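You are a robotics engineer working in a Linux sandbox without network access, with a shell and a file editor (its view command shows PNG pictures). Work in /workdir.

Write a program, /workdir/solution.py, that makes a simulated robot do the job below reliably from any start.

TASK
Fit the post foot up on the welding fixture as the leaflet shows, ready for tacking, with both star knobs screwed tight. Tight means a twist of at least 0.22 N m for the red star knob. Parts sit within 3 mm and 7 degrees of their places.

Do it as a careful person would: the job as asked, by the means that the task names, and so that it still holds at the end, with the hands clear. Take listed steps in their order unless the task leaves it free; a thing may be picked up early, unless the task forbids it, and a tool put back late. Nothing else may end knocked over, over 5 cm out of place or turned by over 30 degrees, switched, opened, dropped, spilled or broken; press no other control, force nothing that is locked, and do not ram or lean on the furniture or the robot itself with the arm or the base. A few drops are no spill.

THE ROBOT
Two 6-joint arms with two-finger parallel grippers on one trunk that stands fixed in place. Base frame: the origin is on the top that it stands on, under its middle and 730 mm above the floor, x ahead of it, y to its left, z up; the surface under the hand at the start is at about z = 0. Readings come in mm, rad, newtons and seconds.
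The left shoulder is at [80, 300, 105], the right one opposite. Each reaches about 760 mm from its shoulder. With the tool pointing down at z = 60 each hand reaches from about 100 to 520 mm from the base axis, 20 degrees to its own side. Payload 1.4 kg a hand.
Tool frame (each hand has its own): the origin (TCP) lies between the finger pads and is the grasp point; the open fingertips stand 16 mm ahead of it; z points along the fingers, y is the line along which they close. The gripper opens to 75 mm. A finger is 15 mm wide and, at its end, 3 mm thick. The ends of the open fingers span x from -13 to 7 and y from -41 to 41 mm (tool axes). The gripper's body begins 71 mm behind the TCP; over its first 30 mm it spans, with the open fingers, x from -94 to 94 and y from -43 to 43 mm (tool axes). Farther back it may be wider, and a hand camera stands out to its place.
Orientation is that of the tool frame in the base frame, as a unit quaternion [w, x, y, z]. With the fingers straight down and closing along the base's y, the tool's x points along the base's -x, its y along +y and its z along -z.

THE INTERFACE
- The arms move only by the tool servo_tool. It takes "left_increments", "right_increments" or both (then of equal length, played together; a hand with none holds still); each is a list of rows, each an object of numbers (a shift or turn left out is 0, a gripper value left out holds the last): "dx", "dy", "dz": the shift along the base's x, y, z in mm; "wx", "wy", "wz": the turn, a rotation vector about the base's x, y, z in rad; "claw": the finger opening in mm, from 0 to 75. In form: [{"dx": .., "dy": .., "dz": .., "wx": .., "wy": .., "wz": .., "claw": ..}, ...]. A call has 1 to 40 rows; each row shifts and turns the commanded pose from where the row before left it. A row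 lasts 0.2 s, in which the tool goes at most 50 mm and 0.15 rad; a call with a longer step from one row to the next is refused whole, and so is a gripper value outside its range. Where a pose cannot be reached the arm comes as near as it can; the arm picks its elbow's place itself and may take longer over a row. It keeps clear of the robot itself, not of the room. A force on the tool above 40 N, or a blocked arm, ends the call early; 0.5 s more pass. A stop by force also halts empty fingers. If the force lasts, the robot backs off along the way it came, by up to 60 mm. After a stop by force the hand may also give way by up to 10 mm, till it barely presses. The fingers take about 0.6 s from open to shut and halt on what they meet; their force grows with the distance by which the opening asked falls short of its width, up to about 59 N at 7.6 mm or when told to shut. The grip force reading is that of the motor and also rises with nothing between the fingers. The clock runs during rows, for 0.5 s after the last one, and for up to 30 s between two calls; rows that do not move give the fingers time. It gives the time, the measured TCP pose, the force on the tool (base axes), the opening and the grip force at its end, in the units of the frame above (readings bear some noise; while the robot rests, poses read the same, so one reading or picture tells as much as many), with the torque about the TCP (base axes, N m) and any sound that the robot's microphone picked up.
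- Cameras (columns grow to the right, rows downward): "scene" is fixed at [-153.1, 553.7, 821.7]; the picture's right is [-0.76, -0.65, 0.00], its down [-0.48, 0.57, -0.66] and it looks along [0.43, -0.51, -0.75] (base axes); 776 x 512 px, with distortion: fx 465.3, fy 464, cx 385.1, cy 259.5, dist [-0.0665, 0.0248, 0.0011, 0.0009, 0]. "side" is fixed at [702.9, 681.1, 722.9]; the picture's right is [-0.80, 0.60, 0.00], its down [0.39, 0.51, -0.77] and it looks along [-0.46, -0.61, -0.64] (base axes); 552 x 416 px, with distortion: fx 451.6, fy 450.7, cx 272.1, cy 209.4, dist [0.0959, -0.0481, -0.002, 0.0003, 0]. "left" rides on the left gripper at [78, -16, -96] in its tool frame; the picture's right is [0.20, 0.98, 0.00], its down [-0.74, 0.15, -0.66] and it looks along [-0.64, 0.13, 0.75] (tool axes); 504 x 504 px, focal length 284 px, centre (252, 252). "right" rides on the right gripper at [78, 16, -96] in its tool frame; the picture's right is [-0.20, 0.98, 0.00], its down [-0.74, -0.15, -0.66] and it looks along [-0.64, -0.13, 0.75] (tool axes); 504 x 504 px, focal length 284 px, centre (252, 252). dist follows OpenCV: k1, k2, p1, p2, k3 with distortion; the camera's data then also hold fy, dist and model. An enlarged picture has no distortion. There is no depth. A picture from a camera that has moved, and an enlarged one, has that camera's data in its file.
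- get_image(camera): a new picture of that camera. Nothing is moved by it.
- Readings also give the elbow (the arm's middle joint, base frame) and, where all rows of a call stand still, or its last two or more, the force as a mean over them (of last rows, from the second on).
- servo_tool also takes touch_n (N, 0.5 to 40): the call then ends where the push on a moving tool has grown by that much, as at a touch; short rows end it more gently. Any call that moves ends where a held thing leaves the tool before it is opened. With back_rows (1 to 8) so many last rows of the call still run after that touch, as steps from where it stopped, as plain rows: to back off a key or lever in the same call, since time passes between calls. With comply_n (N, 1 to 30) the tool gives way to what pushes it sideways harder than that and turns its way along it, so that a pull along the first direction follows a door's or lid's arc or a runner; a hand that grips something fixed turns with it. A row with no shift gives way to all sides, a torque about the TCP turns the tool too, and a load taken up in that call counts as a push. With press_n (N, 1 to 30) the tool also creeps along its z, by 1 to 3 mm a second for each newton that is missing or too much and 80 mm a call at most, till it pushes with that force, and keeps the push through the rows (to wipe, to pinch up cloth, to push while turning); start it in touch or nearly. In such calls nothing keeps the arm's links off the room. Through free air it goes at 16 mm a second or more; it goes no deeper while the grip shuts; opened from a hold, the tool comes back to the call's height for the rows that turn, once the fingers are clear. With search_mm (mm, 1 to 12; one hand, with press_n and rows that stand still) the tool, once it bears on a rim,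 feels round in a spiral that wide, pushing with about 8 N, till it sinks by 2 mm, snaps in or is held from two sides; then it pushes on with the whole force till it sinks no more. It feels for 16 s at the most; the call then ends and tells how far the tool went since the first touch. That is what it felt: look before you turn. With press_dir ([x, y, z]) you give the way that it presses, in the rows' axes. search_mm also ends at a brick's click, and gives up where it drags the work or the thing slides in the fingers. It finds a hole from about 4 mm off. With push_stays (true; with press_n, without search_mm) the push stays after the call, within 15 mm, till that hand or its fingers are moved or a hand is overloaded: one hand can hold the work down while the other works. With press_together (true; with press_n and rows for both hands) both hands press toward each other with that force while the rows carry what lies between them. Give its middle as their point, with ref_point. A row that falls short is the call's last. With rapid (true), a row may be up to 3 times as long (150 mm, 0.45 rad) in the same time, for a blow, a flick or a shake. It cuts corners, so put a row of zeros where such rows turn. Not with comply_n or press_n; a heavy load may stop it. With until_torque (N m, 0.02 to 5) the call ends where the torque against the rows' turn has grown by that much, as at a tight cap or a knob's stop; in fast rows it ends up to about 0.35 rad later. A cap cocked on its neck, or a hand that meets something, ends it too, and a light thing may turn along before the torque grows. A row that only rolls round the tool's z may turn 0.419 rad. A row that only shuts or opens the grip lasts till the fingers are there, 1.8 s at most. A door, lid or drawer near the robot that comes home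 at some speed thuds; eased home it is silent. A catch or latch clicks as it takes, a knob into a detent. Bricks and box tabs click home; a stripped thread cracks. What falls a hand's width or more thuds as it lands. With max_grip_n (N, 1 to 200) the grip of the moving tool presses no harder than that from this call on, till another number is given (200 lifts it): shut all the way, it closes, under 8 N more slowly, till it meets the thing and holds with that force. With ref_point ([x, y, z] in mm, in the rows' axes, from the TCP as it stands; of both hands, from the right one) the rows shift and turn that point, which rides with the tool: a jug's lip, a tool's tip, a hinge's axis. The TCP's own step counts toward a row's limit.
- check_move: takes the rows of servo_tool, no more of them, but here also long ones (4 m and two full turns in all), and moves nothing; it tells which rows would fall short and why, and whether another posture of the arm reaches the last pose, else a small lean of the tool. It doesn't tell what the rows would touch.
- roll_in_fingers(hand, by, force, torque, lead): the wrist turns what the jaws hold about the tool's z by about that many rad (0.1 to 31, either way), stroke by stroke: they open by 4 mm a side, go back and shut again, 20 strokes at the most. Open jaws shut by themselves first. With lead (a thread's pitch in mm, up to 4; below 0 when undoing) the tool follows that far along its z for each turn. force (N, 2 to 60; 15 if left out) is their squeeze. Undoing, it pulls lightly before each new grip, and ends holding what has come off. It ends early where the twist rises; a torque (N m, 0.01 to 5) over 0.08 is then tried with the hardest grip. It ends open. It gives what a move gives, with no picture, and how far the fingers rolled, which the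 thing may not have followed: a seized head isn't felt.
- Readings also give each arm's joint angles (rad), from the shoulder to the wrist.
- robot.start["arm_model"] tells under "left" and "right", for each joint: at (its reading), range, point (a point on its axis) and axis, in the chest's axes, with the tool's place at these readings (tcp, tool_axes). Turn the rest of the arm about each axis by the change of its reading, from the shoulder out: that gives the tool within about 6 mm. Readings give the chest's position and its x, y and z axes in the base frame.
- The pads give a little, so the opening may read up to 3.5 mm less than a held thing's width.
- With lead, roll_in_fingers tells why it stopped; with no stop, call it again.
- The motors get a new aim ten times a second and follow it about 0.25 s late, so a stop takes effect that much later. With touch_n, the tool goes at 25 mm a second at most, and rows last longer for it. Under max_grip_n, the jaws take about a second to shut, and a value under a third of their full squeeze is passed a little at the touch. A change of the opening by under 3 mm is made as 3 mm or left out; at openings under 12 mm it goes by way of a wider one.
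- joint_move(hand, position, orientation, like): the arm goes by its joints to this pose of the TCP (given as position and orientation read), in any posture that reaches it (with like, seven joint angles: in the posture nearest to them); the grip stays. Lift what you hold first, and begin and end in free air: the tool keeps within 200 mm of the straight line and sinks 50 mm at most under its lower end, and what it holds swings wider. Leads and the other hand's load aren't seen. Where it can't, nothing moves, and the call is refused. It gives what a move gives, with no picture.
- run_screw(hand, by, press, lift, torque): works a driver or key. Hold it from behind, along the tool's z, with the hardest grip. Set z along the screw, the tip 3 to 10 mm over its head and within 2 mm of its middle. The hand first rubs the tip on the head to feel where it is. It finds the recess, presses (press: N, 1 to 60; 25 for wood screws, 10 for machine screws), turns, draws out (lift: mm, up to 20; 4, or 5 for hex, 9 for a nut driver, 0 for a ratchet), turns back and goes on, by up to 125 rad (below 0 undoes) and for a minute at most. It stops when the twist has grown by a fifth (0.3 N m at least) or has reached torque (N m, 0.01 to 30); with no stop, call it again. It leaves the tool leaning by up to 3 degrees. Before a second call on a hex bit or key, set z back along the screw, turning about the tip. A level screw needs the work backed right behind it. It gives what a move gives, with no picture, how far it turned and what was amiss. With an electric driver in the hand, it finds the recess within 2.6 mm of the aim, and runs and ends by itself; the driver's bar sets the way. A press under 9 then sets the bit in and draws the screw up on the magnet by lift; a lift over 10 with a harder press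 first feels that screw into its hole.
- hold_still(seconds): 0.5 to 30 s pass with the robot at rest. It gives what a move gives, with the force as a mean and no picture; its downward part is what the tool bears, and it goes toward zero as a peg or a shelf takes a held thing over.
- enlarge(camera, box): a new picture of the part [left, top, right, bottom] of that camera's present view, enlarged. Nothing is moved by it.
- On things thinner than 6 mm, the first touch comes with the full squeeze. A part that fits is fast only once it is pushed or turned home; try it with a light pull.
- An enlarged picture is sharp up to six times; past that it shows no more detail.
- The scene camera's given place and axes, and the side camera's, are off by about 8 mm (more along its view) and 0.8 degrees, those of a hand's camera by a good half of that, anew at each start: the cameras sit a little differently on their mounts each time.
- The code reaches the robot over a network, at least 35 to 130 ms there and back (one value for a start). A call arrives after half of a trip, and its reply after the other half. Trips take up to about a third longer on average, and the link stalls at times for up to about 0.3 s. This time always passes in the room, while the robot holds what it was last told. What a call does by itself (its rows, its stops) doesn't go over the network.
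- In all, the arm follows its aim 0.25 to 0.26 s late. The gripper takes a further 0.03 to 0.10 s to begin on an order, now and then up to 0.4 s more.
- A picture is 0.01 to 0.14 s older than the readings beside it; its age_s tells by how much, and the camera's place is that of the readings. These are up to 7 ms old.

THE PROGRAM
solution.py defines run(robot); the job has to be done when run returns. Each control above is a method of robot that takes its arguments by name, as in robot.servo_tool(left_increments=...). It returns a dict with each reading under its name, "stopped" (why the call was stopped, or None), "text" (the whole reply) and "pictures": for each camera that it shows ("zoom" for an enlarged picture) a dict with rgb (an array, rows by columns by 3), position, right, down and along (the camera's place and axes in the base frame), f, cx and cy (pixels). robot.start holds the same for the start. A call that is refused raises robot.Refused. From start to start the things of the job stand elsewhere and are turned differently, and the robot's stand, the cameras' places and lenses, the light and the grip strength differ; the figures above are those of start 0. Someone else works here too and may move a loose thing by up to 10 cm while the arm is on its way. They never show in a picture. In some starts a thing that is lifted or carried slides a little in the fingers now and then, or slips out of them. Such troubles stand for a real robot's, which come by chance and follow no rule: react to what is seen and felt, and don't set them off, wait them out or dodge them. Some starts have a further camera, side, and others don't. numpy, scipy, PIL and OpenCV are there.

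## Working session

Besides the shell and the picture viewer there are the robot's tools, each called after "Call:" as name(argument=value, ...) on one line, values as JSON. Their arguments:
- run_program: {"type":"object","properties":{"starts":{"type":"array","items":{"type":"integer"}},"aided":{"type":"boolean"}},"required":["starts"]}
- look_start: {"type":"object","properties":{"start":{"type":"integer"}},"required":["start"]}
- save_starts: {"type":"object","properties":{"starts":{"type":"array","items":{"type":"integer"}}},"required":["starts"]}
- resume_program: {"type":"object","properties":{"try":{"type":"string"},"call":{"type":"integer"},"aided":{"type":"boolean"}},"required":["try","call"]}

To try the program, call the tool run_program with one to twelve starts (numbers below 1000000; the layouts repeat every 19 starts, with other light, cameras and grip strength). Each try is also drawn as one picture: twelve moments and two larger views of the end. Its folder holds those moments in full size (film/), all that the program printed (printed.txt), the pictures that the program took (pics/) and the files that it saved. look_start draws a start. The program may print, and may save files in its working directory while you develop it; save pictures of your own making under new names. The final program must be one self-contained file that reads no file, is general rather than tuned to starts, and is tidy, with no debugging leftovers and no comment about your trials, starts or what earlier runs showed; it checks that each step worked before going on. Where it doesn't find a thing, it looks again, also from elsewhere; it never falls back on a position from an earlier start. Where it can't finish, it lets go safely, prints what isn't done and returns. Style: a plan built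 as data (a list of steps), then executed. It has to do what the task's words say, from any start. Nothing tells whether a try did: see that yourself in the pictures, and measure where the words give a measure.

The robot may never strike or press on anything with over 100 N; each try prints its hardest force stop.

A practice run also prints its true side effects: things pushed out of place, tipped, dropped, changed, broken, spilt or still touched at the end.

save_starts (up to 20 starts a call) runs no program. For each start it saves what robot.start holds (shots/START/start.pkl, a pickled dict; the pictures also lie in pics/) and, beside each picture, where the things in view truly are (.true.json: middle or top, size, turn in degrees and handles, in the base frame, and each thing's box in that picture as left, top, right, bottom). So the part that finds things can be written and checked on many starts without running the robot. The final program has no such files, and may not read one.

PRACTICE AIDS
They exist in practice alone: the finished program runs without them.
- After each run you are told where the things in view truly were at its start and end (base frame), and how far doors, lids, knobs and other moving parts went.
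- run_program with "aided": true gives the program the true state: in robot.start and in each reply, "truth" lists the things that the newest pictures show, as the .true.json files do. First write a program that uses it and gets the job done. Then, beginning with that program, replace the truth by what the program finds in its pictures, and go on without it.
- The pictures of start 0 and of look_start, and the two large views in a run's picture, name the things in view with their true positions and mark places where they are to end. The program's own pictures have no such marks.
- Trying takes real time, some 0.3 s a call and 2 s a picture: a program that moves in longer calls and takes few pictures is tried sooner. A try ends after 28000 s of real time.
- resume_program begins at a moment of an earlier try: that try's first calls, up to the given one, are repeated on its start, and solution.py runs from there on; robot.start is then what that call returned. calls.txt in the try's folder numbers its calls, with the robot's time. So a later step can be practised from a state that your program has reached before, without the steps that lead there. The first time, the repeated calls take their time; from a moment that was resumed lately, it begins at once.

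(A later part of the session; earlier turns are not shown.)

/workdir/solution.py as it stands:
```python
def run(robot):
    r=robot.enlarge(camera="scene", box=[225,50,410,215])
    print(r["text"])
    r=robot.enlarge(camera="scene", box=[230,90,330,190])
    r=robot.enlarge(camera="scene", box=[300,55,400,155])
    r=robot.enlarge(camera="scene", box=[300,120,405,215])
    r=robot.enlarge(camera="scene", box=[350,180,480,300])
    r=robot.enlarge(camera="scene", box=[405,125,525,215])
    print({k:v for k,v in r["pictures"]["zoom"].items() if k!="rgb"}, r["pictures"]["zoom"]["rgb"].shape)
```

View /workdir/v/all0.png

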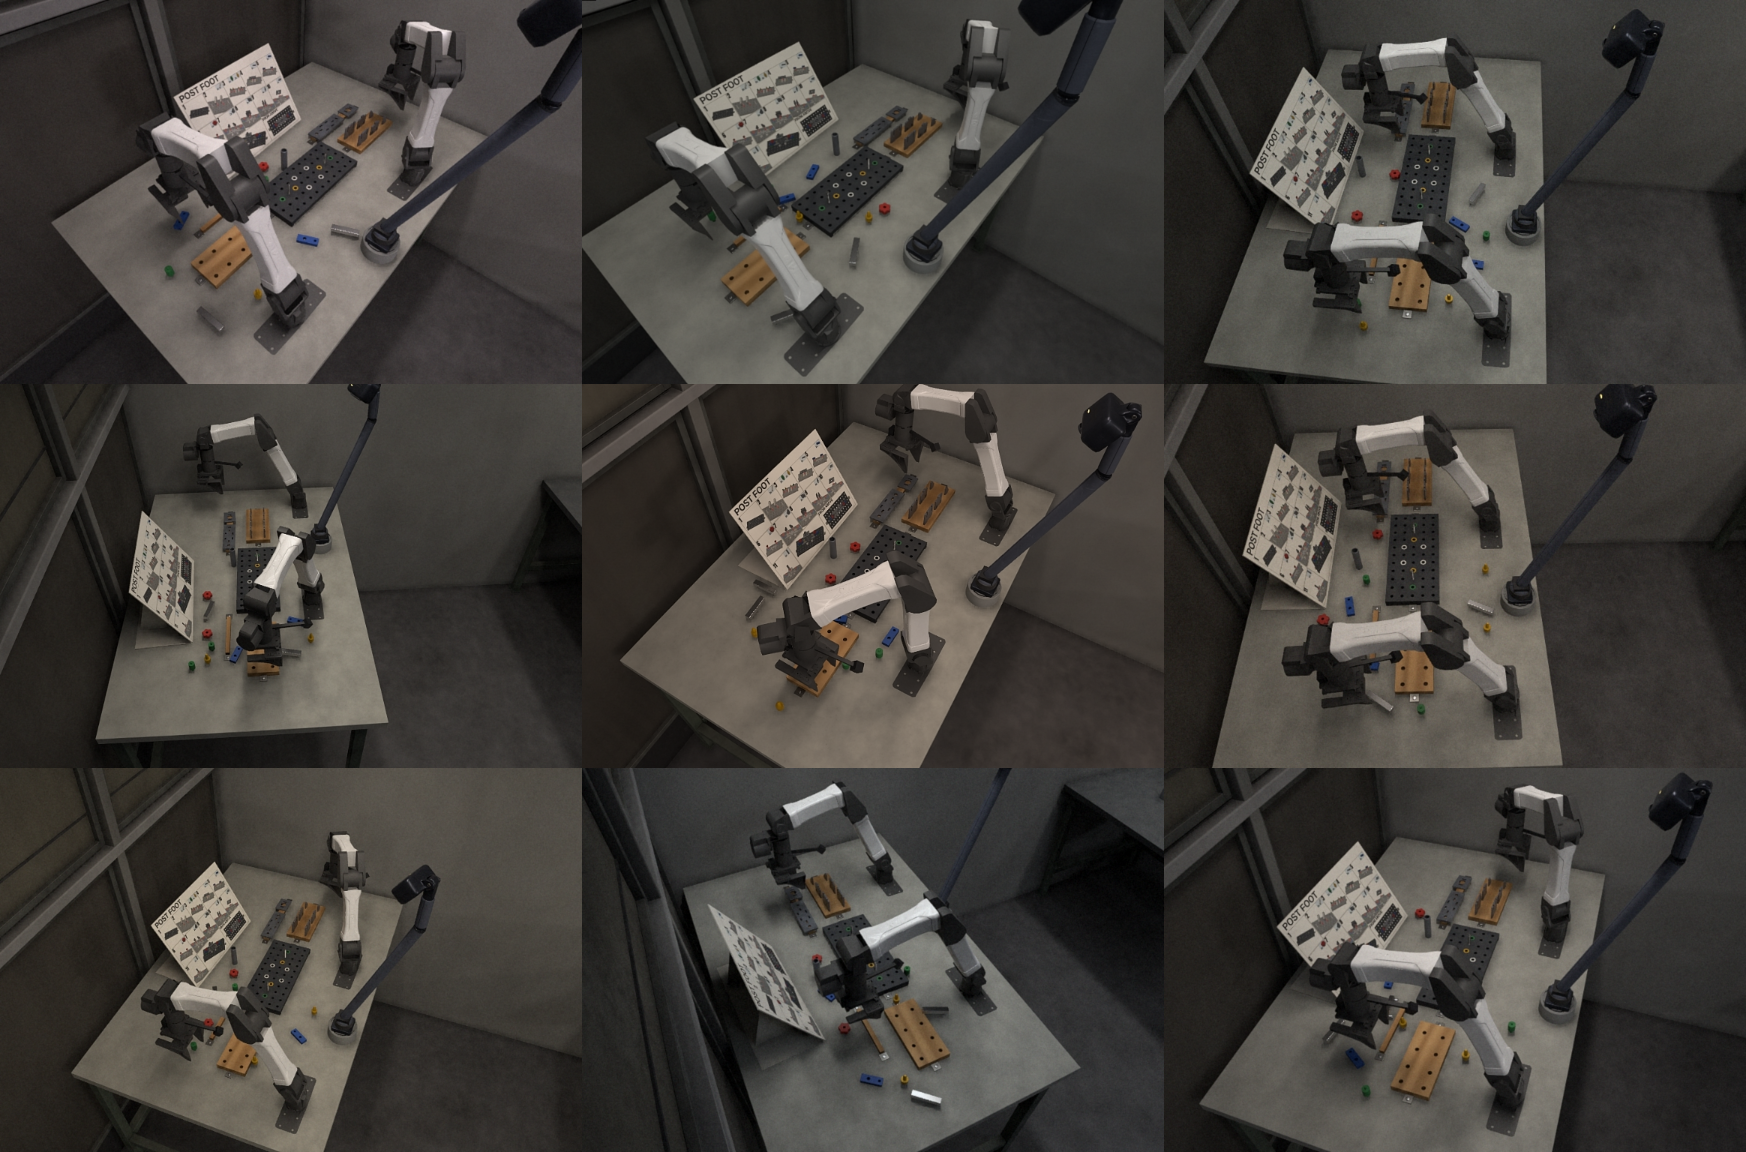

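```bash
cd /workdir; cat > lib0.py <<'E'
import numpy as np, math
from scipy.spatial.transform import Rotation as Rot
def q2R(q): return Rot.from_quat([q[1],q[2],q[3],q[0]]).as_matrix()
def R2q(R):
    q=Rot.from_matrix(R).as_quat(); return [q[3],q[0],q[1],q[2]]
DOWN=np.diag([-1.,1,-1])
def rz(a): return Rot.from_euler('z',a,degrees=True).as_matrix()
def ry(a): return Rot.from_euler('y',a,degrees=True).as_matrix()
def rx(a): return Rot.from_euler('x',a,degrees=True).as_matrix()
class Arm:
    def __init__(s,robot,h):
        s.robot=robot;s.h=h;s.r=robot.start
    @property
    def p(s): return np.array(s.r[s.h+'_position'])
    @property
    def R(s): return q2R(s.r[s.h+'_orientation'])
    def rows(s,p,R,step=35,astep=0.12,claw=None):
        d=np.array(p,float)-s.p; w=Rot.from_matrix(R@s.R.T).as_rotvec()
        n=max(1,math.ceil(np.linalg.norm(d)/step),math.ceil(np.linalg.norm(w)/astep))
        row=dict(dx=d[0]/n,dy=d[1]/n,dz=d[2]/n,wx=w[0]/n,wy=w[1]/n,wz=w[2]/n)
        if claw is not None: row['claw']=claw
        return [dict(row) for i in range(n)]
    def servo(s,rows,**k):
        s.r=s.robot.servo_tool(**{s.h+'_increments':rows},**k); return s.r
    def go(s,p,R,**k):
        r=s.servo(s.rows(p,R,**k))
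        print(s.h,'go',np.round(p,1),'->',s.p,np.round(np.degrees(Rot.from_matrix(R@s.R.T).as_rotvec()),1),r['stopped'],r[s.h+'_contact_force'],list(r['pictures']))
        return r
E
cat lib0.py > solution.py; cat >> solution.py <<'E'
def run(robot):
    L=Arm(robot,'left')
    r=L.go([397,295,230],DOWN)
    print(r['text'])
    L.go([400,30,260],ry(-12)@rz(-12)@DOWN)
    r=robot.get_image(camera='left')
    print(r['text'])
    for y in (0,130,250):
      for x in (0,120,240,360):
        robot.enlarge(camera='left',box=[x,y,x+144,y+144])
E
```

```text
(no output)
```

Call:
run_program(starts=[0], aided=true)

```text
start 0: the program ran to its end; ended at 3 s after 15 calls; force stops 0; side effects: none; picture: runs/003_start0/film.png
truly, at the start (base frame, mm): slotted sole plate middle [420.0, -320.0, 18.0], turned -90.0 degrees; crown plate middle [420.0, -460.0, 17.0], turned -90.0 degrees; socket pipe middle [402.0, -62.0, 43.0], turned -85.0 degrees; rest bar middle [190.0, 440.0, 14.0], turned -87.0 degrees; locating pin middle [576.0, 173.0, 24.0], turned -176.0 degrees; heel post middle [397.0, 32.0, 21.0], turned 91.0 degrees; clamp strap middle [485.0, 299.0, 6.0], turned -63.0 degrees; gusset plate middle [272.0, -479.0, 31.0], turned -90.0 degrees; cheek plate middle [272.0, -330.0, 40.0], turned -90.0 degrees; web plate middle [272.0, -408.0, 36.0], turned -90.0 degrees; rest bar middle [99.0, 24.0, 14.0], turned 115.0 degrees; locating pin middle [150.0, 321.0, 24.0], turned 100.0 degrees; heel post middle [364.0, 427.0, 21.0], turned 104.0 degrees; clamp strap middle [163.0, 111.0, 6.0], turned -154.0 degrees; gusset plate middle [328.0, -479.0, 31.0], turned -90.0 degrees; cheek plate middle [328.0, -330.0, 40.0], turned -90.0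 degrees
truly, at the end (base frame, mm): slotted sole plate middle [420.0, -320.0, 18.0], turned -90.0 degrees; crown plate middle [420.0, -460.0, 17.0], turned -90.0 degrees; socket pipe middle [402.0, -62.0, 43.0], turned -85.0 degrees; rest bar middle [190.0, 440.0, 14.0], turned -87.0 degrees; locating pin middle [576.0, 173.0, 24.0], turned -176.0 degrees; clamp strap middle [485.0, 299.0, 6.0], turned -63.0 degrees; gusset plate middle [272.0, -479.0, 31.0], turned -90.0 degrees; cheek plate middle [272.0, -330.0, 40.0], turned -90.0 degrees; web plate middle [272.0, -408.0, 36.0], turned -90.0 degrees; rest bar middle [99.0, 24.0, 14.0], turned 115.0 degrees; locating pin middle [150.0, 321.0, 24.0], turned 100.0 degrees; heel post middle [364.0, 427.0, 21.0], turned 104.0 degrees; clamp strap middle [163.0, 111.0, 6.0], turned -154.0 degrees; gusset plate middle [328.0, -479.0, 31.0], turned -90.0 degrees; cheek plate middle [328.0, -330.0, 40.0], turned -90.0 degrees; web plate middle [328.0, -408.0, 36.0], turned -90.0 degrees
left go [397 295 230] -> [396.4 294.6 150.1] [ 0.6 -0.1 -0.3] None [-0.9, 0.3, -0.2] []
clock: 1.0
left_position: [396.4, 294.6, 150.1]
left_orientation: [-0.001, -0.003, 1.0, -0.005]
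left_contact_force: [-0.9, 0.3, -0.2]
left_moment: [-0.03, 0.01, -0.02]
left_gripper_width: 74.9
left_finger_force: 0.0
left_joint angles: [0.009, 0.443, 0.0, 1.183, 1.518, 1.56, 0.014]
left_elbow: [193.2, 299.0, 344.1]
left hand out of reach, approached as far as the arm can: row 2 (row 2: joint 4 at its end (1 is at the shoulder); short by 22.0 mm and 0.0 rad)
right_position: [218.9, -508.6, 124.6]
right_orientation: [-0.007, 0.007, 1.0, 0.0]
right_contact_force: [-1.0, 0.1, -0.4]
right_moment: [-0.02, -0.01, -0.01]
right_gripper_width: 74.9
right_finger_force: 0.1
right_joint angles: [-0.796, 0.082, 0.0, 1.745, 1.325, 1.58, -0.782]
right_elbow: [89.0, -330.0, 367.9]
left joints allow a turn about the tool's z of: [2.094, -2.094]
chest position: [0.1, -0.1, 105.0]
chest axes: [[1.0, 0.0, 0.0], [0.0, 1.0, 0.0], [0.0, 0.0, 1.0]]
left go [400  30 260] -> [394.9 276.1 153.3] [  1.8 -12.  -10.7] None [-0.4, -0.1, -0.6] []
taken
```

```bash
cd /workdir; cat > kin.py <<'E'
import numpy as np, pickle, math
from scipy.spatial.transform import Rotation as Rot
from lib0 import *
s=pickle.load(open('shots/0/start.pkl','rb'))
class Kin:
    def __init__(k,start,h):
        m=start['arm_model'][h]; keep=[0,1,3,4,5,6]
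        k.at=np.array(m['at'])[keep]; k.rng=np.array(m['range'])[keep]
        k.pt=np.array(m['point'])[keep]+[0,0,105]; k.ax=np.array(m['axis'])[keep]
        k.ax/=np.linalg.norm(k.ax,axis=1)[:,None]
        k.p0=np.array(m['tcp'])+[0,0,105]; k.R0=Rot.from_matrix(np.array(m['tool_axes']).T).as_matrix()
    def fk(k,q,full=False):
        R=np.eye(3);t=np.zeros(3);P=[];A=[]
        for i in range(6):
            P.append(R@k.pt[i]+t);A.append(R@k.ax[i])
            Ri=Rot.from_rotvec(k.ax[i]*(q[i]-k.at[i])).as_matrix()
            t=t+R@(k.pt[i]-Ri@k.pt[i]);R=R@Ri
        if full: return R@k.p0+t,R@k.R0,np.array(P),np.array(A)
        return R@k.p0+t,R@k.R0
    def ik(k,p,R,q=None):
        q=k.at.copy() if q is None else q.copy()
        for it in range(40):
            pp,RR,P,A=k.fk(q,True)
            e=np.r_[p-pp,200*Rot.from_matrix(R@RR.T).as_rotvec()]
            if np.linalg.norm(e)<0.05: break
            J=np.vstack([np.cross(A,pp-P).T,200*A.T])
            dq=np.linalg.solve(J.T@J+25*np.eye(6),J.T@e)
            q+=dq*min(1,0.5/np.abs(dq).max())
        return q,np.linalg.norm(e),np.minimum(q-k.rng[:,0],k.rng[:,1]-q)
if __name__=='__main__':
    K=Kin(s,'left')
    for q in ([0,0,0,0,np.pi/2,0],):
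        print(np.round(K.fk(np.array(q),True)[2],1),K.fk(np.array(q))[0])
    for tilt in (0,10,20,30,45):
        print('tilt',tilt)
        for r in range(50,750,50):
            zs=[z for z in range(0,400,10) if (lambda o:o[1]<1 and o[2].min()>0)(K.ik(np.array([60.+r,300,z]),ry(-tilt)@DOWN))]
            print(r,(min(zs),max(zs)) if zs else None,end='; ')
        print()
E
python3 kin.py
```

```text
[[ 60.  300.   64.1]
 [ 80.  300.  105. ]
 [ 80.  300.  369.1]
 [ 20.  300.  614. ]
 [-19.6 300.  688. ]
 [ 19.9 300.  723.3]] [ 63.89753924 300.01743183 854.29736066]
tilt 0
50 (0, 110); 100 (0, 140); 150 (0, 160); 200 (0, 170); 250 (0, 170); 300 (0, 160); 350 (0, 140); 400 (0, 110); 450 (0, 50); 500 None; 550 None; 600 None; 650 None; 700 None; 
tilt 10
50 (0, 120); 100 (0, 160); 150 (0, 190); 200 (0, 210); 250 (0, 210); 300 (0, 210); 350 (0, 190); 400 (0, 170); 450 (0, 120); 500 (0, 50); 550 None; 600 None; 650 None; 700 None; 
tilt 20
50 (0, 130); 100 (0, 190); 150 (0, 220); 200 (0, 250); 250 (0, 250); 300 (0, 250); 350 (0, 250); 400 (0, 220); 450 (0, 190); 500 (0, 130); 550 (0, 30); 600 None; 650 None; 700 None; 
tilt 30
50 (30, 150); 100 (0, 220); 150 (0, 260); 200 (0, 290); 250 (0, 300); 300 (0, 300); 350 (0, 300); 400 (0, 280); 450 (0, 250); 500 (0, 200); 550 (0, 130); 600 (0, 10); 650 None; 700 None; 
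tilt 45
50 (120, 200); 100 (70, 290); 150 (0, 330); 200 (0, 360); 250 (0, 370); 300 (0, 370); 350 (0, 370); 400 (0, 350); 450 (0, 330); 500 (0, 290); 550 (0, 240); 600 (0, 170); 650 (0, 60); 700 None; 
```

```bash
cd /workdir; cat lib0.py > solution.py; cat >> solution.py <<'E'
def run(robot):
    L=Arm(robot,'left')
    r=L.go([400,295,200],ry(-25)@DOWN)
    r=L.go([420,120,200],rz(-25)@ry(-30)@rz(15)@DOWN)
    print(r['text'])
    r=robot.get_image(camera='left')
    print(r['text'])
    L=Arm(robot,'right')
    r=L.go([300,-400,200],ry(-25)@DOWN)
    r=L.go([370,-200,220],rz(25)@ry(-30)@rz(0)@DOWN)
    r=robot.get_image(camera='right')
    r=robot.get_image(camera='scene')
E
```

```text
(no output)
```

Call:
run_program(starts=[0])

```text
start 0: the program ran to its end; ended at 7 s after 7 calls; force stops 0; side effects: none; picture: runs/004_start0/film.png
truly, at the start (base frame, mm): slotted sole plate middle [420.0, -320.0, 18.0], turned -90.0 degrees; crown plate middle [420.0, -460.0, 17.0], turned -90.0 degrees; socket pipe middle [402.0, -62.0, 43.0], turned -85.0 degrees; rest bar middle [190.0, 440.0, 14.0], turned -87.0 degrees; locating pin middle [576.0, 173.0, 24.0], turned -176.0 degrees; heel post middle [397.0, 32.0, 21.0], turned 91.0 degrees; clamp strap middle [485.0, 299.0, 6.0], turned -63.0 degrees; gusset plate middle [272.0, -479.0, 31.0], turned -90.0 degrees; cheek plate middle [272.0, -330.0, 40.0], turned -90.0 degrees; web plate middle [272.0, -408.0, 36.0], turned -90.0 degrees; rest bar middle [99.0, 24.0, 14.0], turned 115.0 degrees; locating pin middle [150.0, 321.0, 24.0], turned 100.0 degrees; heel post middle [364.0, 427.0, 21.0], turned 104.0 degrees; clamp strap middle [163.0, 111.0, 6.0], turned -154.0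 degrees; gusset plate middle [328.0, -479.0, 31.0], turned -90.0 degrees; cheek plate middle [328.0, -330.0, 40.0], turned -90.0 degrees
truly, at the end (base frame, mm): slotted sole plate middle [420.0, -320.0, 18.0], turned -90.0 degrees; crown plate middle [420.0, -460.0, 17.0], turned -90.0 degrees; socket pipe middle [402.0, -62.0, 43.0], turned -85.0 degrees; rest bar middle [190.0, 440.0, 14.0], turned -87.0 degrees; locating pin middle [576.0, 173.0, 24.0], turned -176.0 degrees; heel post middle [397.0, 32.0, 21.0], turned 91.0 degrees; clamp strap middle [485.0, 299.0, 6.0], turned -63.0 degrees; gusset plate middle [272.0, -479.0, 31.0], turned -90.0 degrees; cheek plate middle [272.0, -330.0, 40.0], turned -90.0 degrees; web plate middle [272.0, -408.0, 36.0], turned -90.0 degrees; rest bar middle [99.0, 24.0, 14.0], turned 115.0 degrees; locating pin middle [150.0, 321.0, 24.0], turned 100.0 degrees; heel post middle [364.0, 427.0, 21.0], turned 104.0 degrees; clamp strap middle [163.0, 111.0, 6.0], turned -154.0 degrees; gusset plate middle [328.0, -479.0, 31.0], turned -90.0 degrees; cheek plate middle [328.0, -330.0, 40.0], turned -90.0 degrees
left go [400 295 200] -> [398.  293.9 199.9] [ 0.6 -1.2  0.3] None [2.1, 0.5, 2.8] []
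left go [420 120 200] -> [415.5 123.7 196.8] [-0.7  0.1  0.7] None [-1.8, 0.9, -1.8] []
clock: 3.2
left_position: [415.5, 123.7, 196.8]
left_orientation: [0.243, 0.092, 0.962, -0.084]
left_contact_force: [-1.8, 0.9, -1.8]
left_moment: [0.02, 0.04, -0.04]
left_gripper_width: 74.9
left_finger_force: 0.0
left_joint angles: [0.436, 0.188, 0.0, 1.372, 1.061, 1.576, 0.244]
left_elbow: [123.0, 270.9, 364.1]
right_position: [218.9, -508.7, 124.6]
right_orientation: [-0.007, 0.007, 1.0, 0.0]
right_contact_force: [0.2, -0.7, 0.4]
right_moment: [0.01, -0.01, -0.02]
right_gripper_width: 74.9
right_finger_force: 0.2
right_joint angles: [-0.796, 0.082, 0.0, 1.745, 1.325, 1.58, -0.782]
right_elbow: [89.0, -330.0, 367.9]
left joints allow a turn about the tool's z of: [2.443, -1.745]
chest position: [0.1, -0.1, 105.0]
chest axes: [[1.0, 0.0, 0.0], [0.0, 1.0, 0.0], [0.0, 0.0, 1.0]]
taken
right go [ 300 -400  200] -> [ 292.9 -400.2  193. ] [-0.3 -2.7 -1.2] None [0.2, 0.5, -0.2] []
right go [ 370 -200  220] -> [ 372.1 -202.   223.2] [-1.1  1.4  0.4] None [-1.4, -0.5, -1.7] []
```

```bash
cd /workdir; d=$(ls -d runs/* | tail -1); ls $d/pics; python3 - <<E
import cv2,numpy as np,glob
f=sorted(glob.glob('$d/pics/*.png'))[4:]
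ims=[cv2.imread(x) for x in f]
cv2.imwrite('v/a.png',np.hstack([i[:504] for i in ims]))
E
```

```text
000_left.json
000_left.png
000_right.json
000_right.png
000_scene.json
000_scene.png
000_side.json
000_side.png
003_left.json
003_left.png
007_right.json
007_right.png
008_scene.json
008_scene.png
```

View /workdir/v/a.png

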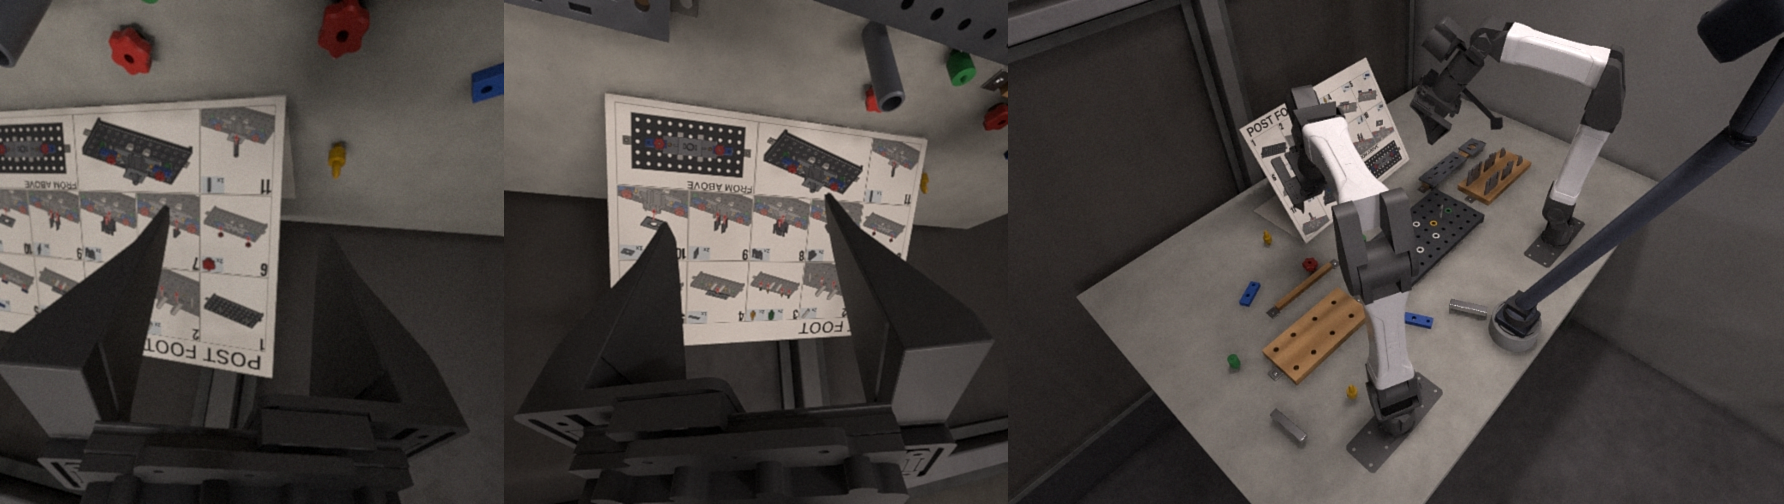

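```bash
cd /workdir; cat lib0.py > solution.py; cat >> solution.py <<'E'
def run(robot):
    L=Arm(robot,'right')
    r=L.go([300,-400,200],ry(-25)@DOWN)
    r=L.go([370,-200,270],rz(25)@ry(-40)@rz(0)@DOWN)
    r=L.go([450,-140,300],rz(20)@ry(-50)@rz(-10)@DOWN)
    r=robot.get_image(camera='right')
    for y in (0,70,140,210):
      for x in (60,150,240,330,410):
        robot.enlarge(camera='right',box=[x,y,x+94,y+94])
E
```

```text
(no output)
```

Call:
run_program(starts=[0], aided=true)

```text
start 0: the program ran to its end; ended at 7 s after 24 calls; force stops 0; side effects: none; picture: runs/005_start0/film.png
truly, at the start (base frame, mm): slotted sole plate middle [420.0, -320.0, 18.0], turned -90.0 degrees; crown plate middle [420.0, -460.0, 17.0], turned -90.0 degrees; socket pipe middle [402.0, -62.0, 43.0], turned -85.0 degrees; rest bar middle [190.0, 440.0, 14.0], turned -87.0 degrees; locating pin middle [576.0, 173.0, 24.0], turned -176.0 degrees; heel post middle [397.0, 32.0, 21.0], turned 91.0 degrees; clamp strap middle [485.0, 299.0, 6.0], turned -63.0 degrees; gusset plate middle [272.0, -479.0, 31.0], turned -90.0 degrees; cheek plate middle [272.0, -330.0, 40.0], turned -90.0 degrees; web plate middle [272.0, -408.0, 36.0], turned -90.0 degrees; rest bar middle [99.0, 24.0, 14.0], turned 115.0 degrees; locating pin middle [150.0, 321.0, 24.0], turned 100.0 degrees; heel post middle [364.0, 427.0, 21.0], turned 104.0 degrees; clamp strap middle [163.0, 111.0, 6.0], turned -154.0 degrees; gusset plate middle [328.0, -479.0, 31.0], turned -90.0 degrees; cheek plate middle [328.0, -330.0, 40.0], turned -90.0 degrees
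truly, at the end (base frame, mm): slotted sole plate middle [420.0, -320.0, 18.0], turned -90.0 degrees; crown plate middle [420.0, -460.0, 17.0], turned -90.0 degrees; socket pipe middle [402.0, -62.0, 43.0], turned -85.0 degrees; rest bar middle [190.0, 440.0, 14.0], turned -87.0 degrees; locating pin middle [576.0, 173.0, 24.0], turned -176.0 degrees; heel post middle [397.0, 32.0, 21.0], turned 91.0 degrees; clamp strap middle [485.0, 299.0, 6.0], turned -63.0 degrees; gusset plate middle [272.0, -479.0, 31.0], turned -90.0 degrees; cheek plate middle [272.0, -330.0, 40.0], turned -90.0 degrees; web plate middle [272.0, -408.0, 36.0], turned -90.0 degrees; rest bar middle [99.0, 24.0, 14.0], turned 115.0 degrees; locating pin middle [150.0, 321.0, 24.0], turned 100.0 degrees; heel post middle [364.0, 427.0, 21.0], turned 104.0 degrees; clamp strap middle [163.0, 111.0, 6.0], turned -154.0 degrees; gusset plate middle [328.0, -479.0, 31.0], turned -90.0 degrees; cheek plate middle [328.0, -330.0, 40.0], turned -90.0 degrees
right go [ 300 -400  200] -> [ 292.2 -400.4  192. ] [-0.1 -2.4 -1.2] None [-1.2, 0.1, -1.4] []
right go [ 370 -200  270] -> [ 371.5 -201.6  272.1] [-0.9  1.   0.1] None [-1.2, -1.0, -1.1] []
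right go [ 450 -140  300] -> [ 449.6 -141.   301.2] [ 0.8 -0.3 -0.6] None [-1.1, -0.5, -1.8] []
```

```bash
cd /workdir; d=$(ls -d runs/* | tail -1); ls $d/pics | head -14; cp $d/pics/004_right.png v/a.png
```

```text
000_left.json
000_left.png
000_right.json
000_right.png
000_scene.json
000_scene.png
000_side.json
000_side.png
004_right.json
004_right.png
005_zoom.json
005_zoom.png
007_zoom.json
007_zoom.png
```

View /workdir/v/a.png

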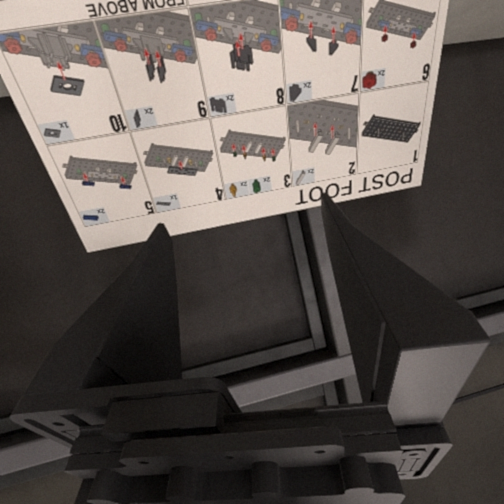

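```bash
cd /workdir; d=$(ls -d runs/* | tail -1); python3 - <<E
import cv2,numpy as np,glob,json
S=5.4
M=np.zeros((int(310*S),int(504*S),3),np.uint8)
b=json.load(open('$d/pics/004_right.json'))
base=cv2.imread('$d/pics/004_right.png')
M=cv2.resize(base,None,fx=S,fy=S)[:int(310*S)]
for f in sorted(glob.glob('$d/pics/*zoom.png')):
    j=json.load(open(f[:-3]+'json')); im=cv2.imread(f)
    k=b['f']*S/j['f']
    A=np.array([[k,0,b['cx']*S-k*j['cx']],[0,k,b['cy']*S-k*j['cy']]])
    w=cv2.warpAffine(im,A,M.shape[1::-1],flags=cv2.INTER_CUBIC); m=cv2.warpAffine(np.ones(im.shape[:2],np.uint8),A,M.shape[1::-1],flags=cv2.INTER_NEAREST)
    m=cv2.erode(m,np.ones((5,5)))
    M[m>0]=w[m>0]
print(j,im.shape)
src=np.float32([[416,166],[90,226],[16,92],[426,71]])*S
src=np.float32([[416,168],[90,229],[42,143],[426,83]])*S
dst=np.float32([[20,20],[2420,20],[2420,560],[20,560]])
H=cv2.getPerspectiveTransform(src,dst)
W=cv2.warpPerspective(M,H,(2460,1120),flags=cv2.INTER_CUBIC)
W=np.clip(W*1.35,0,255).astype(np.uint8)
cv2.imwrite('v/a.png',W[:,:1480]);cv2.imwrite('v/b.png',W[:,980:])
E
```

```text
{'position': [326.4, -154.4, 307.9], 'right': [-0.0821, 0.9573, 0.2772], 'down': [0.0434, -0.2744, 0.9607], 'along': [0.9957, 0.091, -0.019], 'f': 1522.1, 'cx': -847.1, 'cy': 225.2, 'age_s': 0.102} (504, 504, 3)
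```

View /workdir/v/a.png

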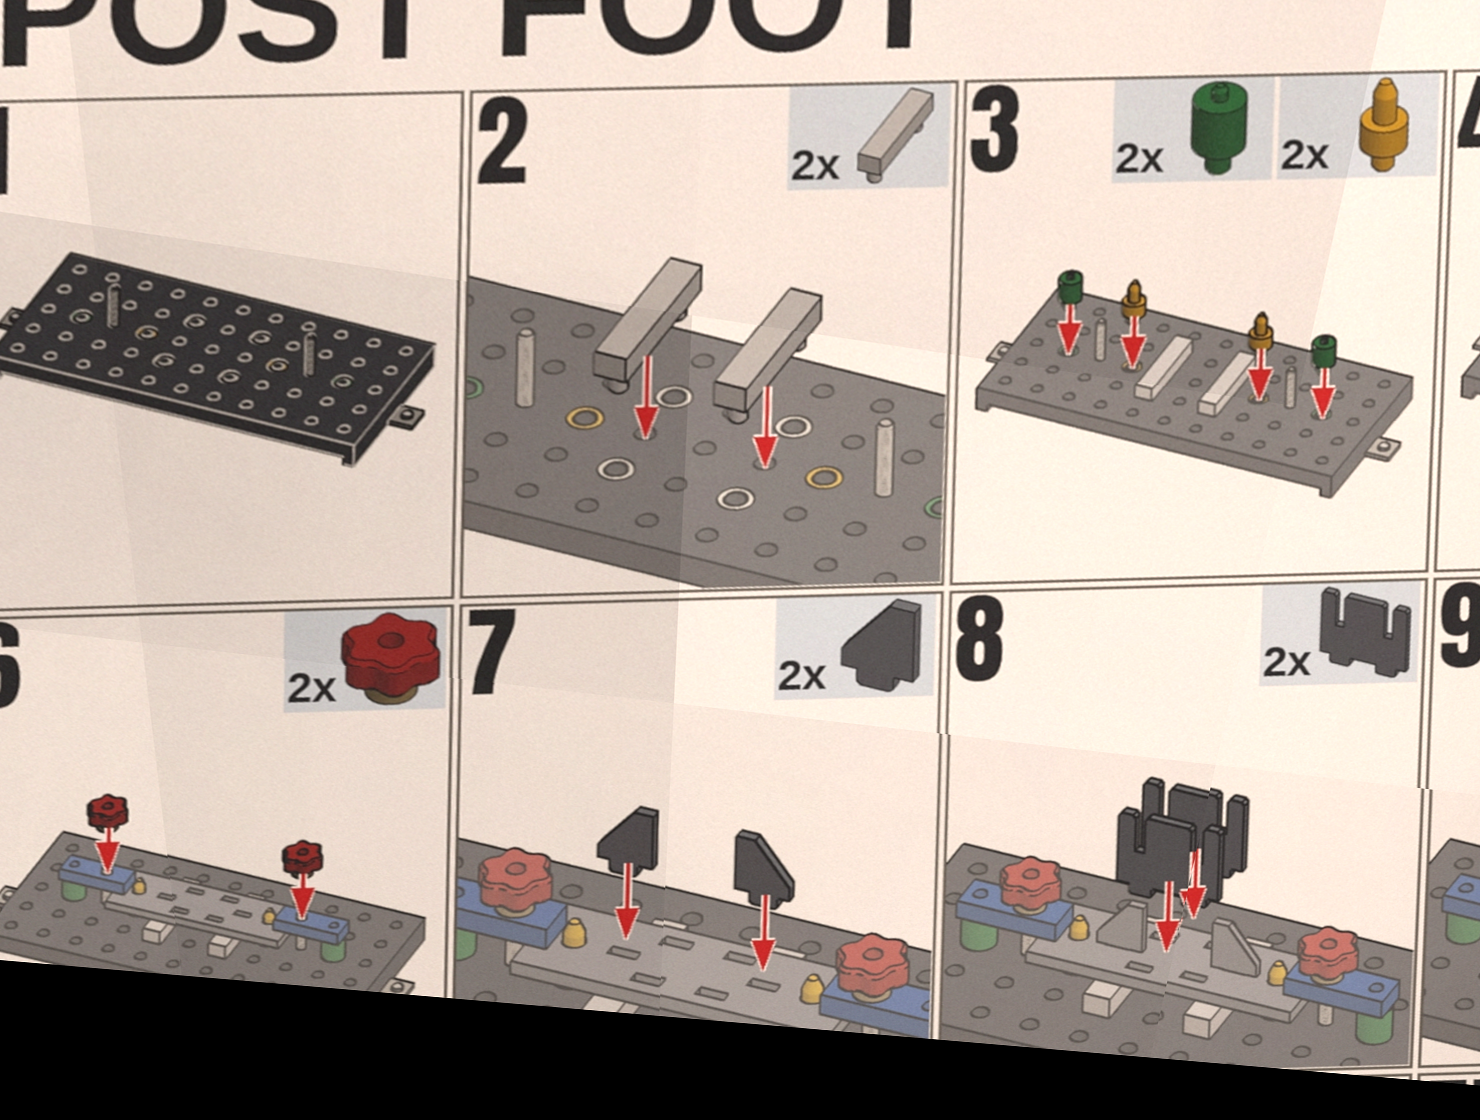

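View /workdir/v/b.png

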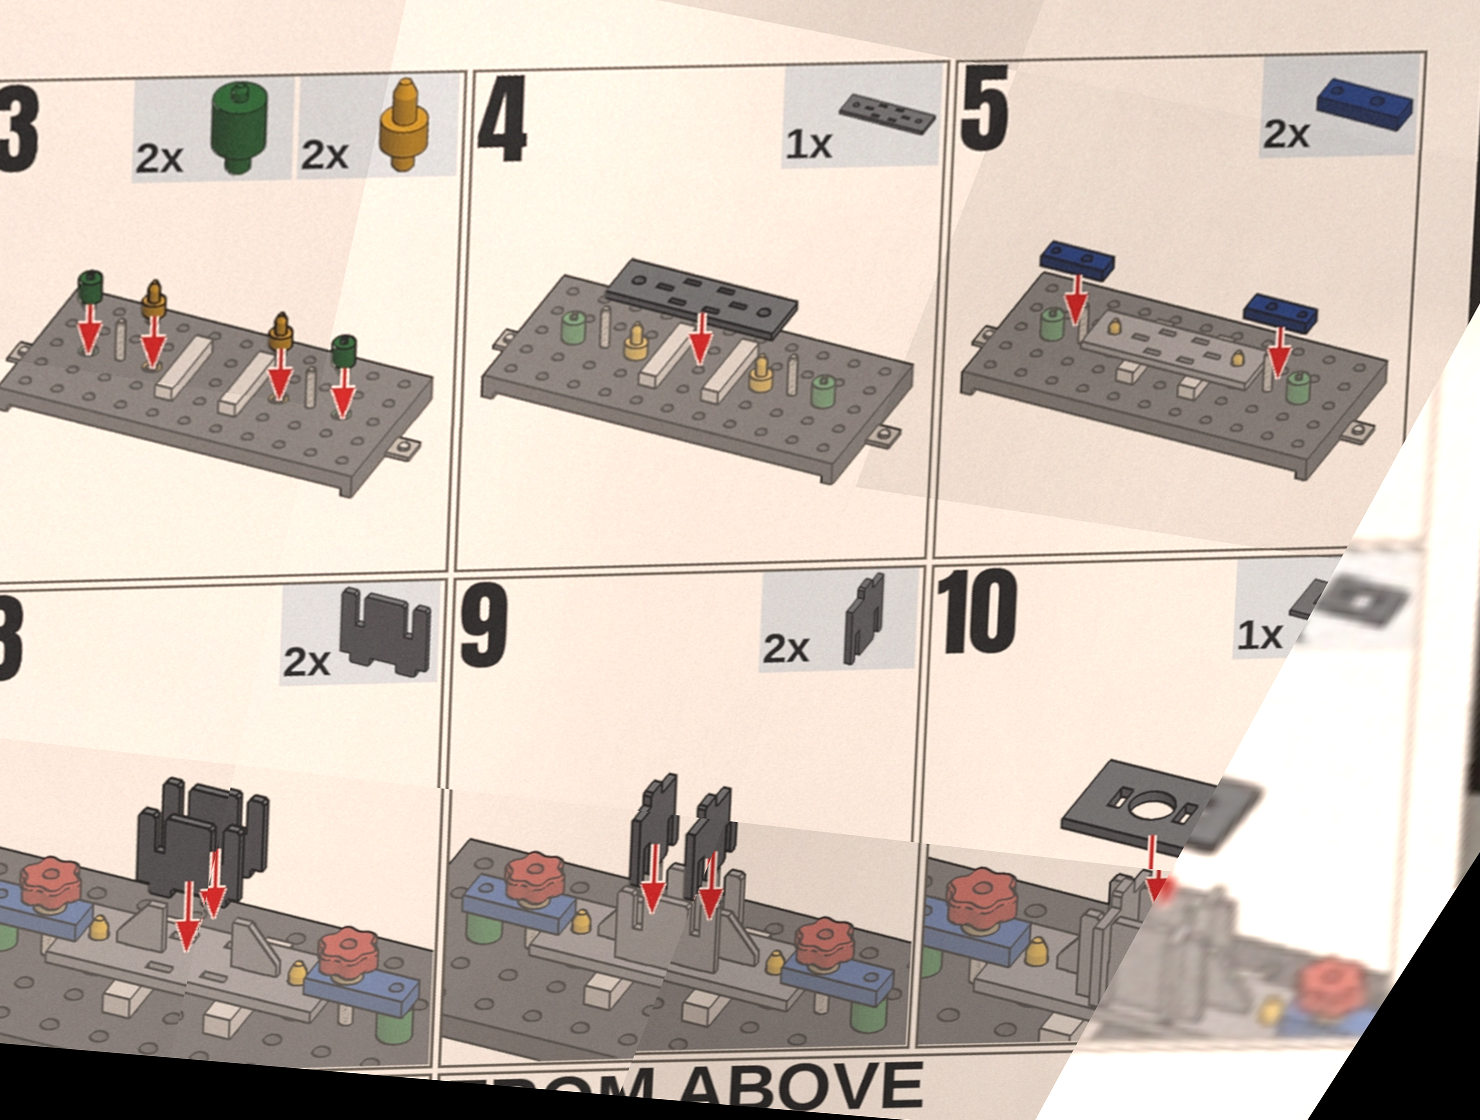

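```bash
cd /workdir; cat lib0.py > solution.py; cat >> solution.py <<'E'
def run(robot):
    L=Arm(robot,'right')
    r=L.go([300,-400,200],ry(-25)@DOWN)
    r=L.go([370,-200,270],rz(25)@ry(-40)@rz(0)@DOWN)
    r=L.go([450,-140,240],rz(20)@ry(-35)@rz(-15)@DOWN)
    r=robot.get_image(camera='right')
    for y in (0,100):
      for x in (0,125,250,375):
        robot.enlarge(camera='right',box=[x,y,x+128,y+128])
E
cat > mos.py <<'E'
import cv2,numpy as np,glob,json,sys
def mosaic(basef,zs,S):
    b=json.load(open(basef[:-3]+'json'));base=cv2.imread(basef)
    M=cv2.resize(base,None,fx=S,fy=S)
    for f in zs:
        j=json.load(open(f[:-3]+'json')); im=cv2.imread(f)
        k=b['f']*S/j['f']
        A=np.array([[k,0,b['cx']*S-k*j['cx']],[0,k,b['cy']*S-k*j['cy']]])
        w=cv2.warpAffine(im,A,M.shape[1::-1],flags=cv2.INTER_CUBIC); m=cv2.warpAffine(np.ones(im.shape[:2],np.uint8),A,M.shape[1::-1],flags=cv2.INTER_NEAREST)
        m=cv2.erode(m,np.ones((3,3)))
        M[m>0]=w[m>0]
    return M
E
```

```text
(no output)
```

Call:
run_program(starts=[0], aided=true)

```text
start 0: the program ran to its end; ended at 6 s after 12 calls; force stops 0; side effects: none; picture: runs/006_start0/film.png
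truly, at the start (base frame, mm): slotted sole plate middle [420.0, -320.0, 18.0], turned -90.0 degrees; crown plate middle [420.0, -460.0, 17.0], turned -90.0 degrees; socket pipe middle [402.0, -62.0, 43.0], turned -85.0 degrees; rest bar middle [190.0, 440.0, 14.0], turned -87.0 degrees; locating pin middle [576.0, 173.0, 24.0], turned -176.0 degrees; heel post middle [397.0, 32.0, 21.0], turned 91.0 degrees; clamp strap middle [485.0, 299.0, 6.0], turned -63.0 degrees; gusset plate middle [272.0, -479.0, 31.0], turned -90.0 degrees; cheek plate middle [272.0, -330.0, 40.0], turned -90.0 degrees; web plate middle [272.0, -408.0, 36.0], turned -90.0 degrees; rest bar middle [99.0, 24.0, 14.0], turned 115.0 degrees; locating pin middle [150.0, 321.0, 24.0], turned 100.0 degrees; heel post middle [364.0, 427.0, 21.0], turned 104.0 degrees; clamp strap middle [163.0, 111.0, 6.0], turned -154.0 degrees; gusset plate middle [328.0, -479.0, 31.0], turned -90.0 degrees; cheek plate middle [328.0, -330.0, 40.0], turned -90.0 degrees
truly, at the end (base frame, mm): slotted sole plate middle [420.0, -320.0, 18.0], turned -90.0 degrees; crown plate middle [420.0, -460.0, 17.0], turned -90.0 degrees; socket pipe middle [402.0, -62.0, 43.0], turned -85.0 degrees; rest bar middle [190.0, 440.0, 14.0], turned -87.0 degrees; locating pin middle [576.0, 173.0, 24.0], turned -176.0 degrees; heel post middle [397.0, 32.0, 21.0], turned 91.0 degrees; clamp strap middle [485.0, 299.0, 6.0], turned -63.0 degrees; gusset plate middle [272.0, -479.0, 31.0], turned -90.0 degrees; cheek plate middle [272.0, -330.0, 40.0], turned -90.0 degrees; web plate middle [272.0, -408.0, 36.0], turned -90.0 degrees; rest bar middle [99.0, 24.0, 14.0], turned 115.0 degrees; locating pin middle [150.0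, 321.0, 24.0], turned 100.0 degrees; heel post middle [364.0, 427.0, 21.0], turned 104.0 degrees; clamp strap middle [163.0, 111.0, 6.0], turned -154.0 degrees; gusset plate middle [328.0, -479.0, 31.0], turned -90.0 degrees; cheek plate middle [328.0, -330.0, 40.0], turned -90.0 degrees
right go [ 300 -400  200] -> [ 292.3 -400.8  191.8] [-0.1 -2.7 -1.2] None [-1.1, -0.1, -1.4] []
right go [ 370 -200  270] -> [ 371.4 -200.5  273. ] [-1.   1.1  0.3] None [-1.2, -1.0, -1.0] []
right go [ 450 -140  240] -> [ 458.5 -138.6  246.3] [ 0.2  2.3 -1. ] None [-1.3, -0.6, -2.4] []
```

```bash
cd /workdir; d=$(ls -d runs/* | tail -1); python3 - <<E
from mos import *
M=mosaic('$d/pics/004_right.png',sorted(glob.glob('$d/pics/*zoom.png')),3.9)
cv2.imwrite('v/a.png',np.clip(M[:890][::-1,::-1]*1.3,0,255))
E
```

```text
[ WARN:0@0.407] global loadsave.cpp:1063 imwrite_ Unsupported depth image for selected encoder is fallbacked to CV_8U.
```

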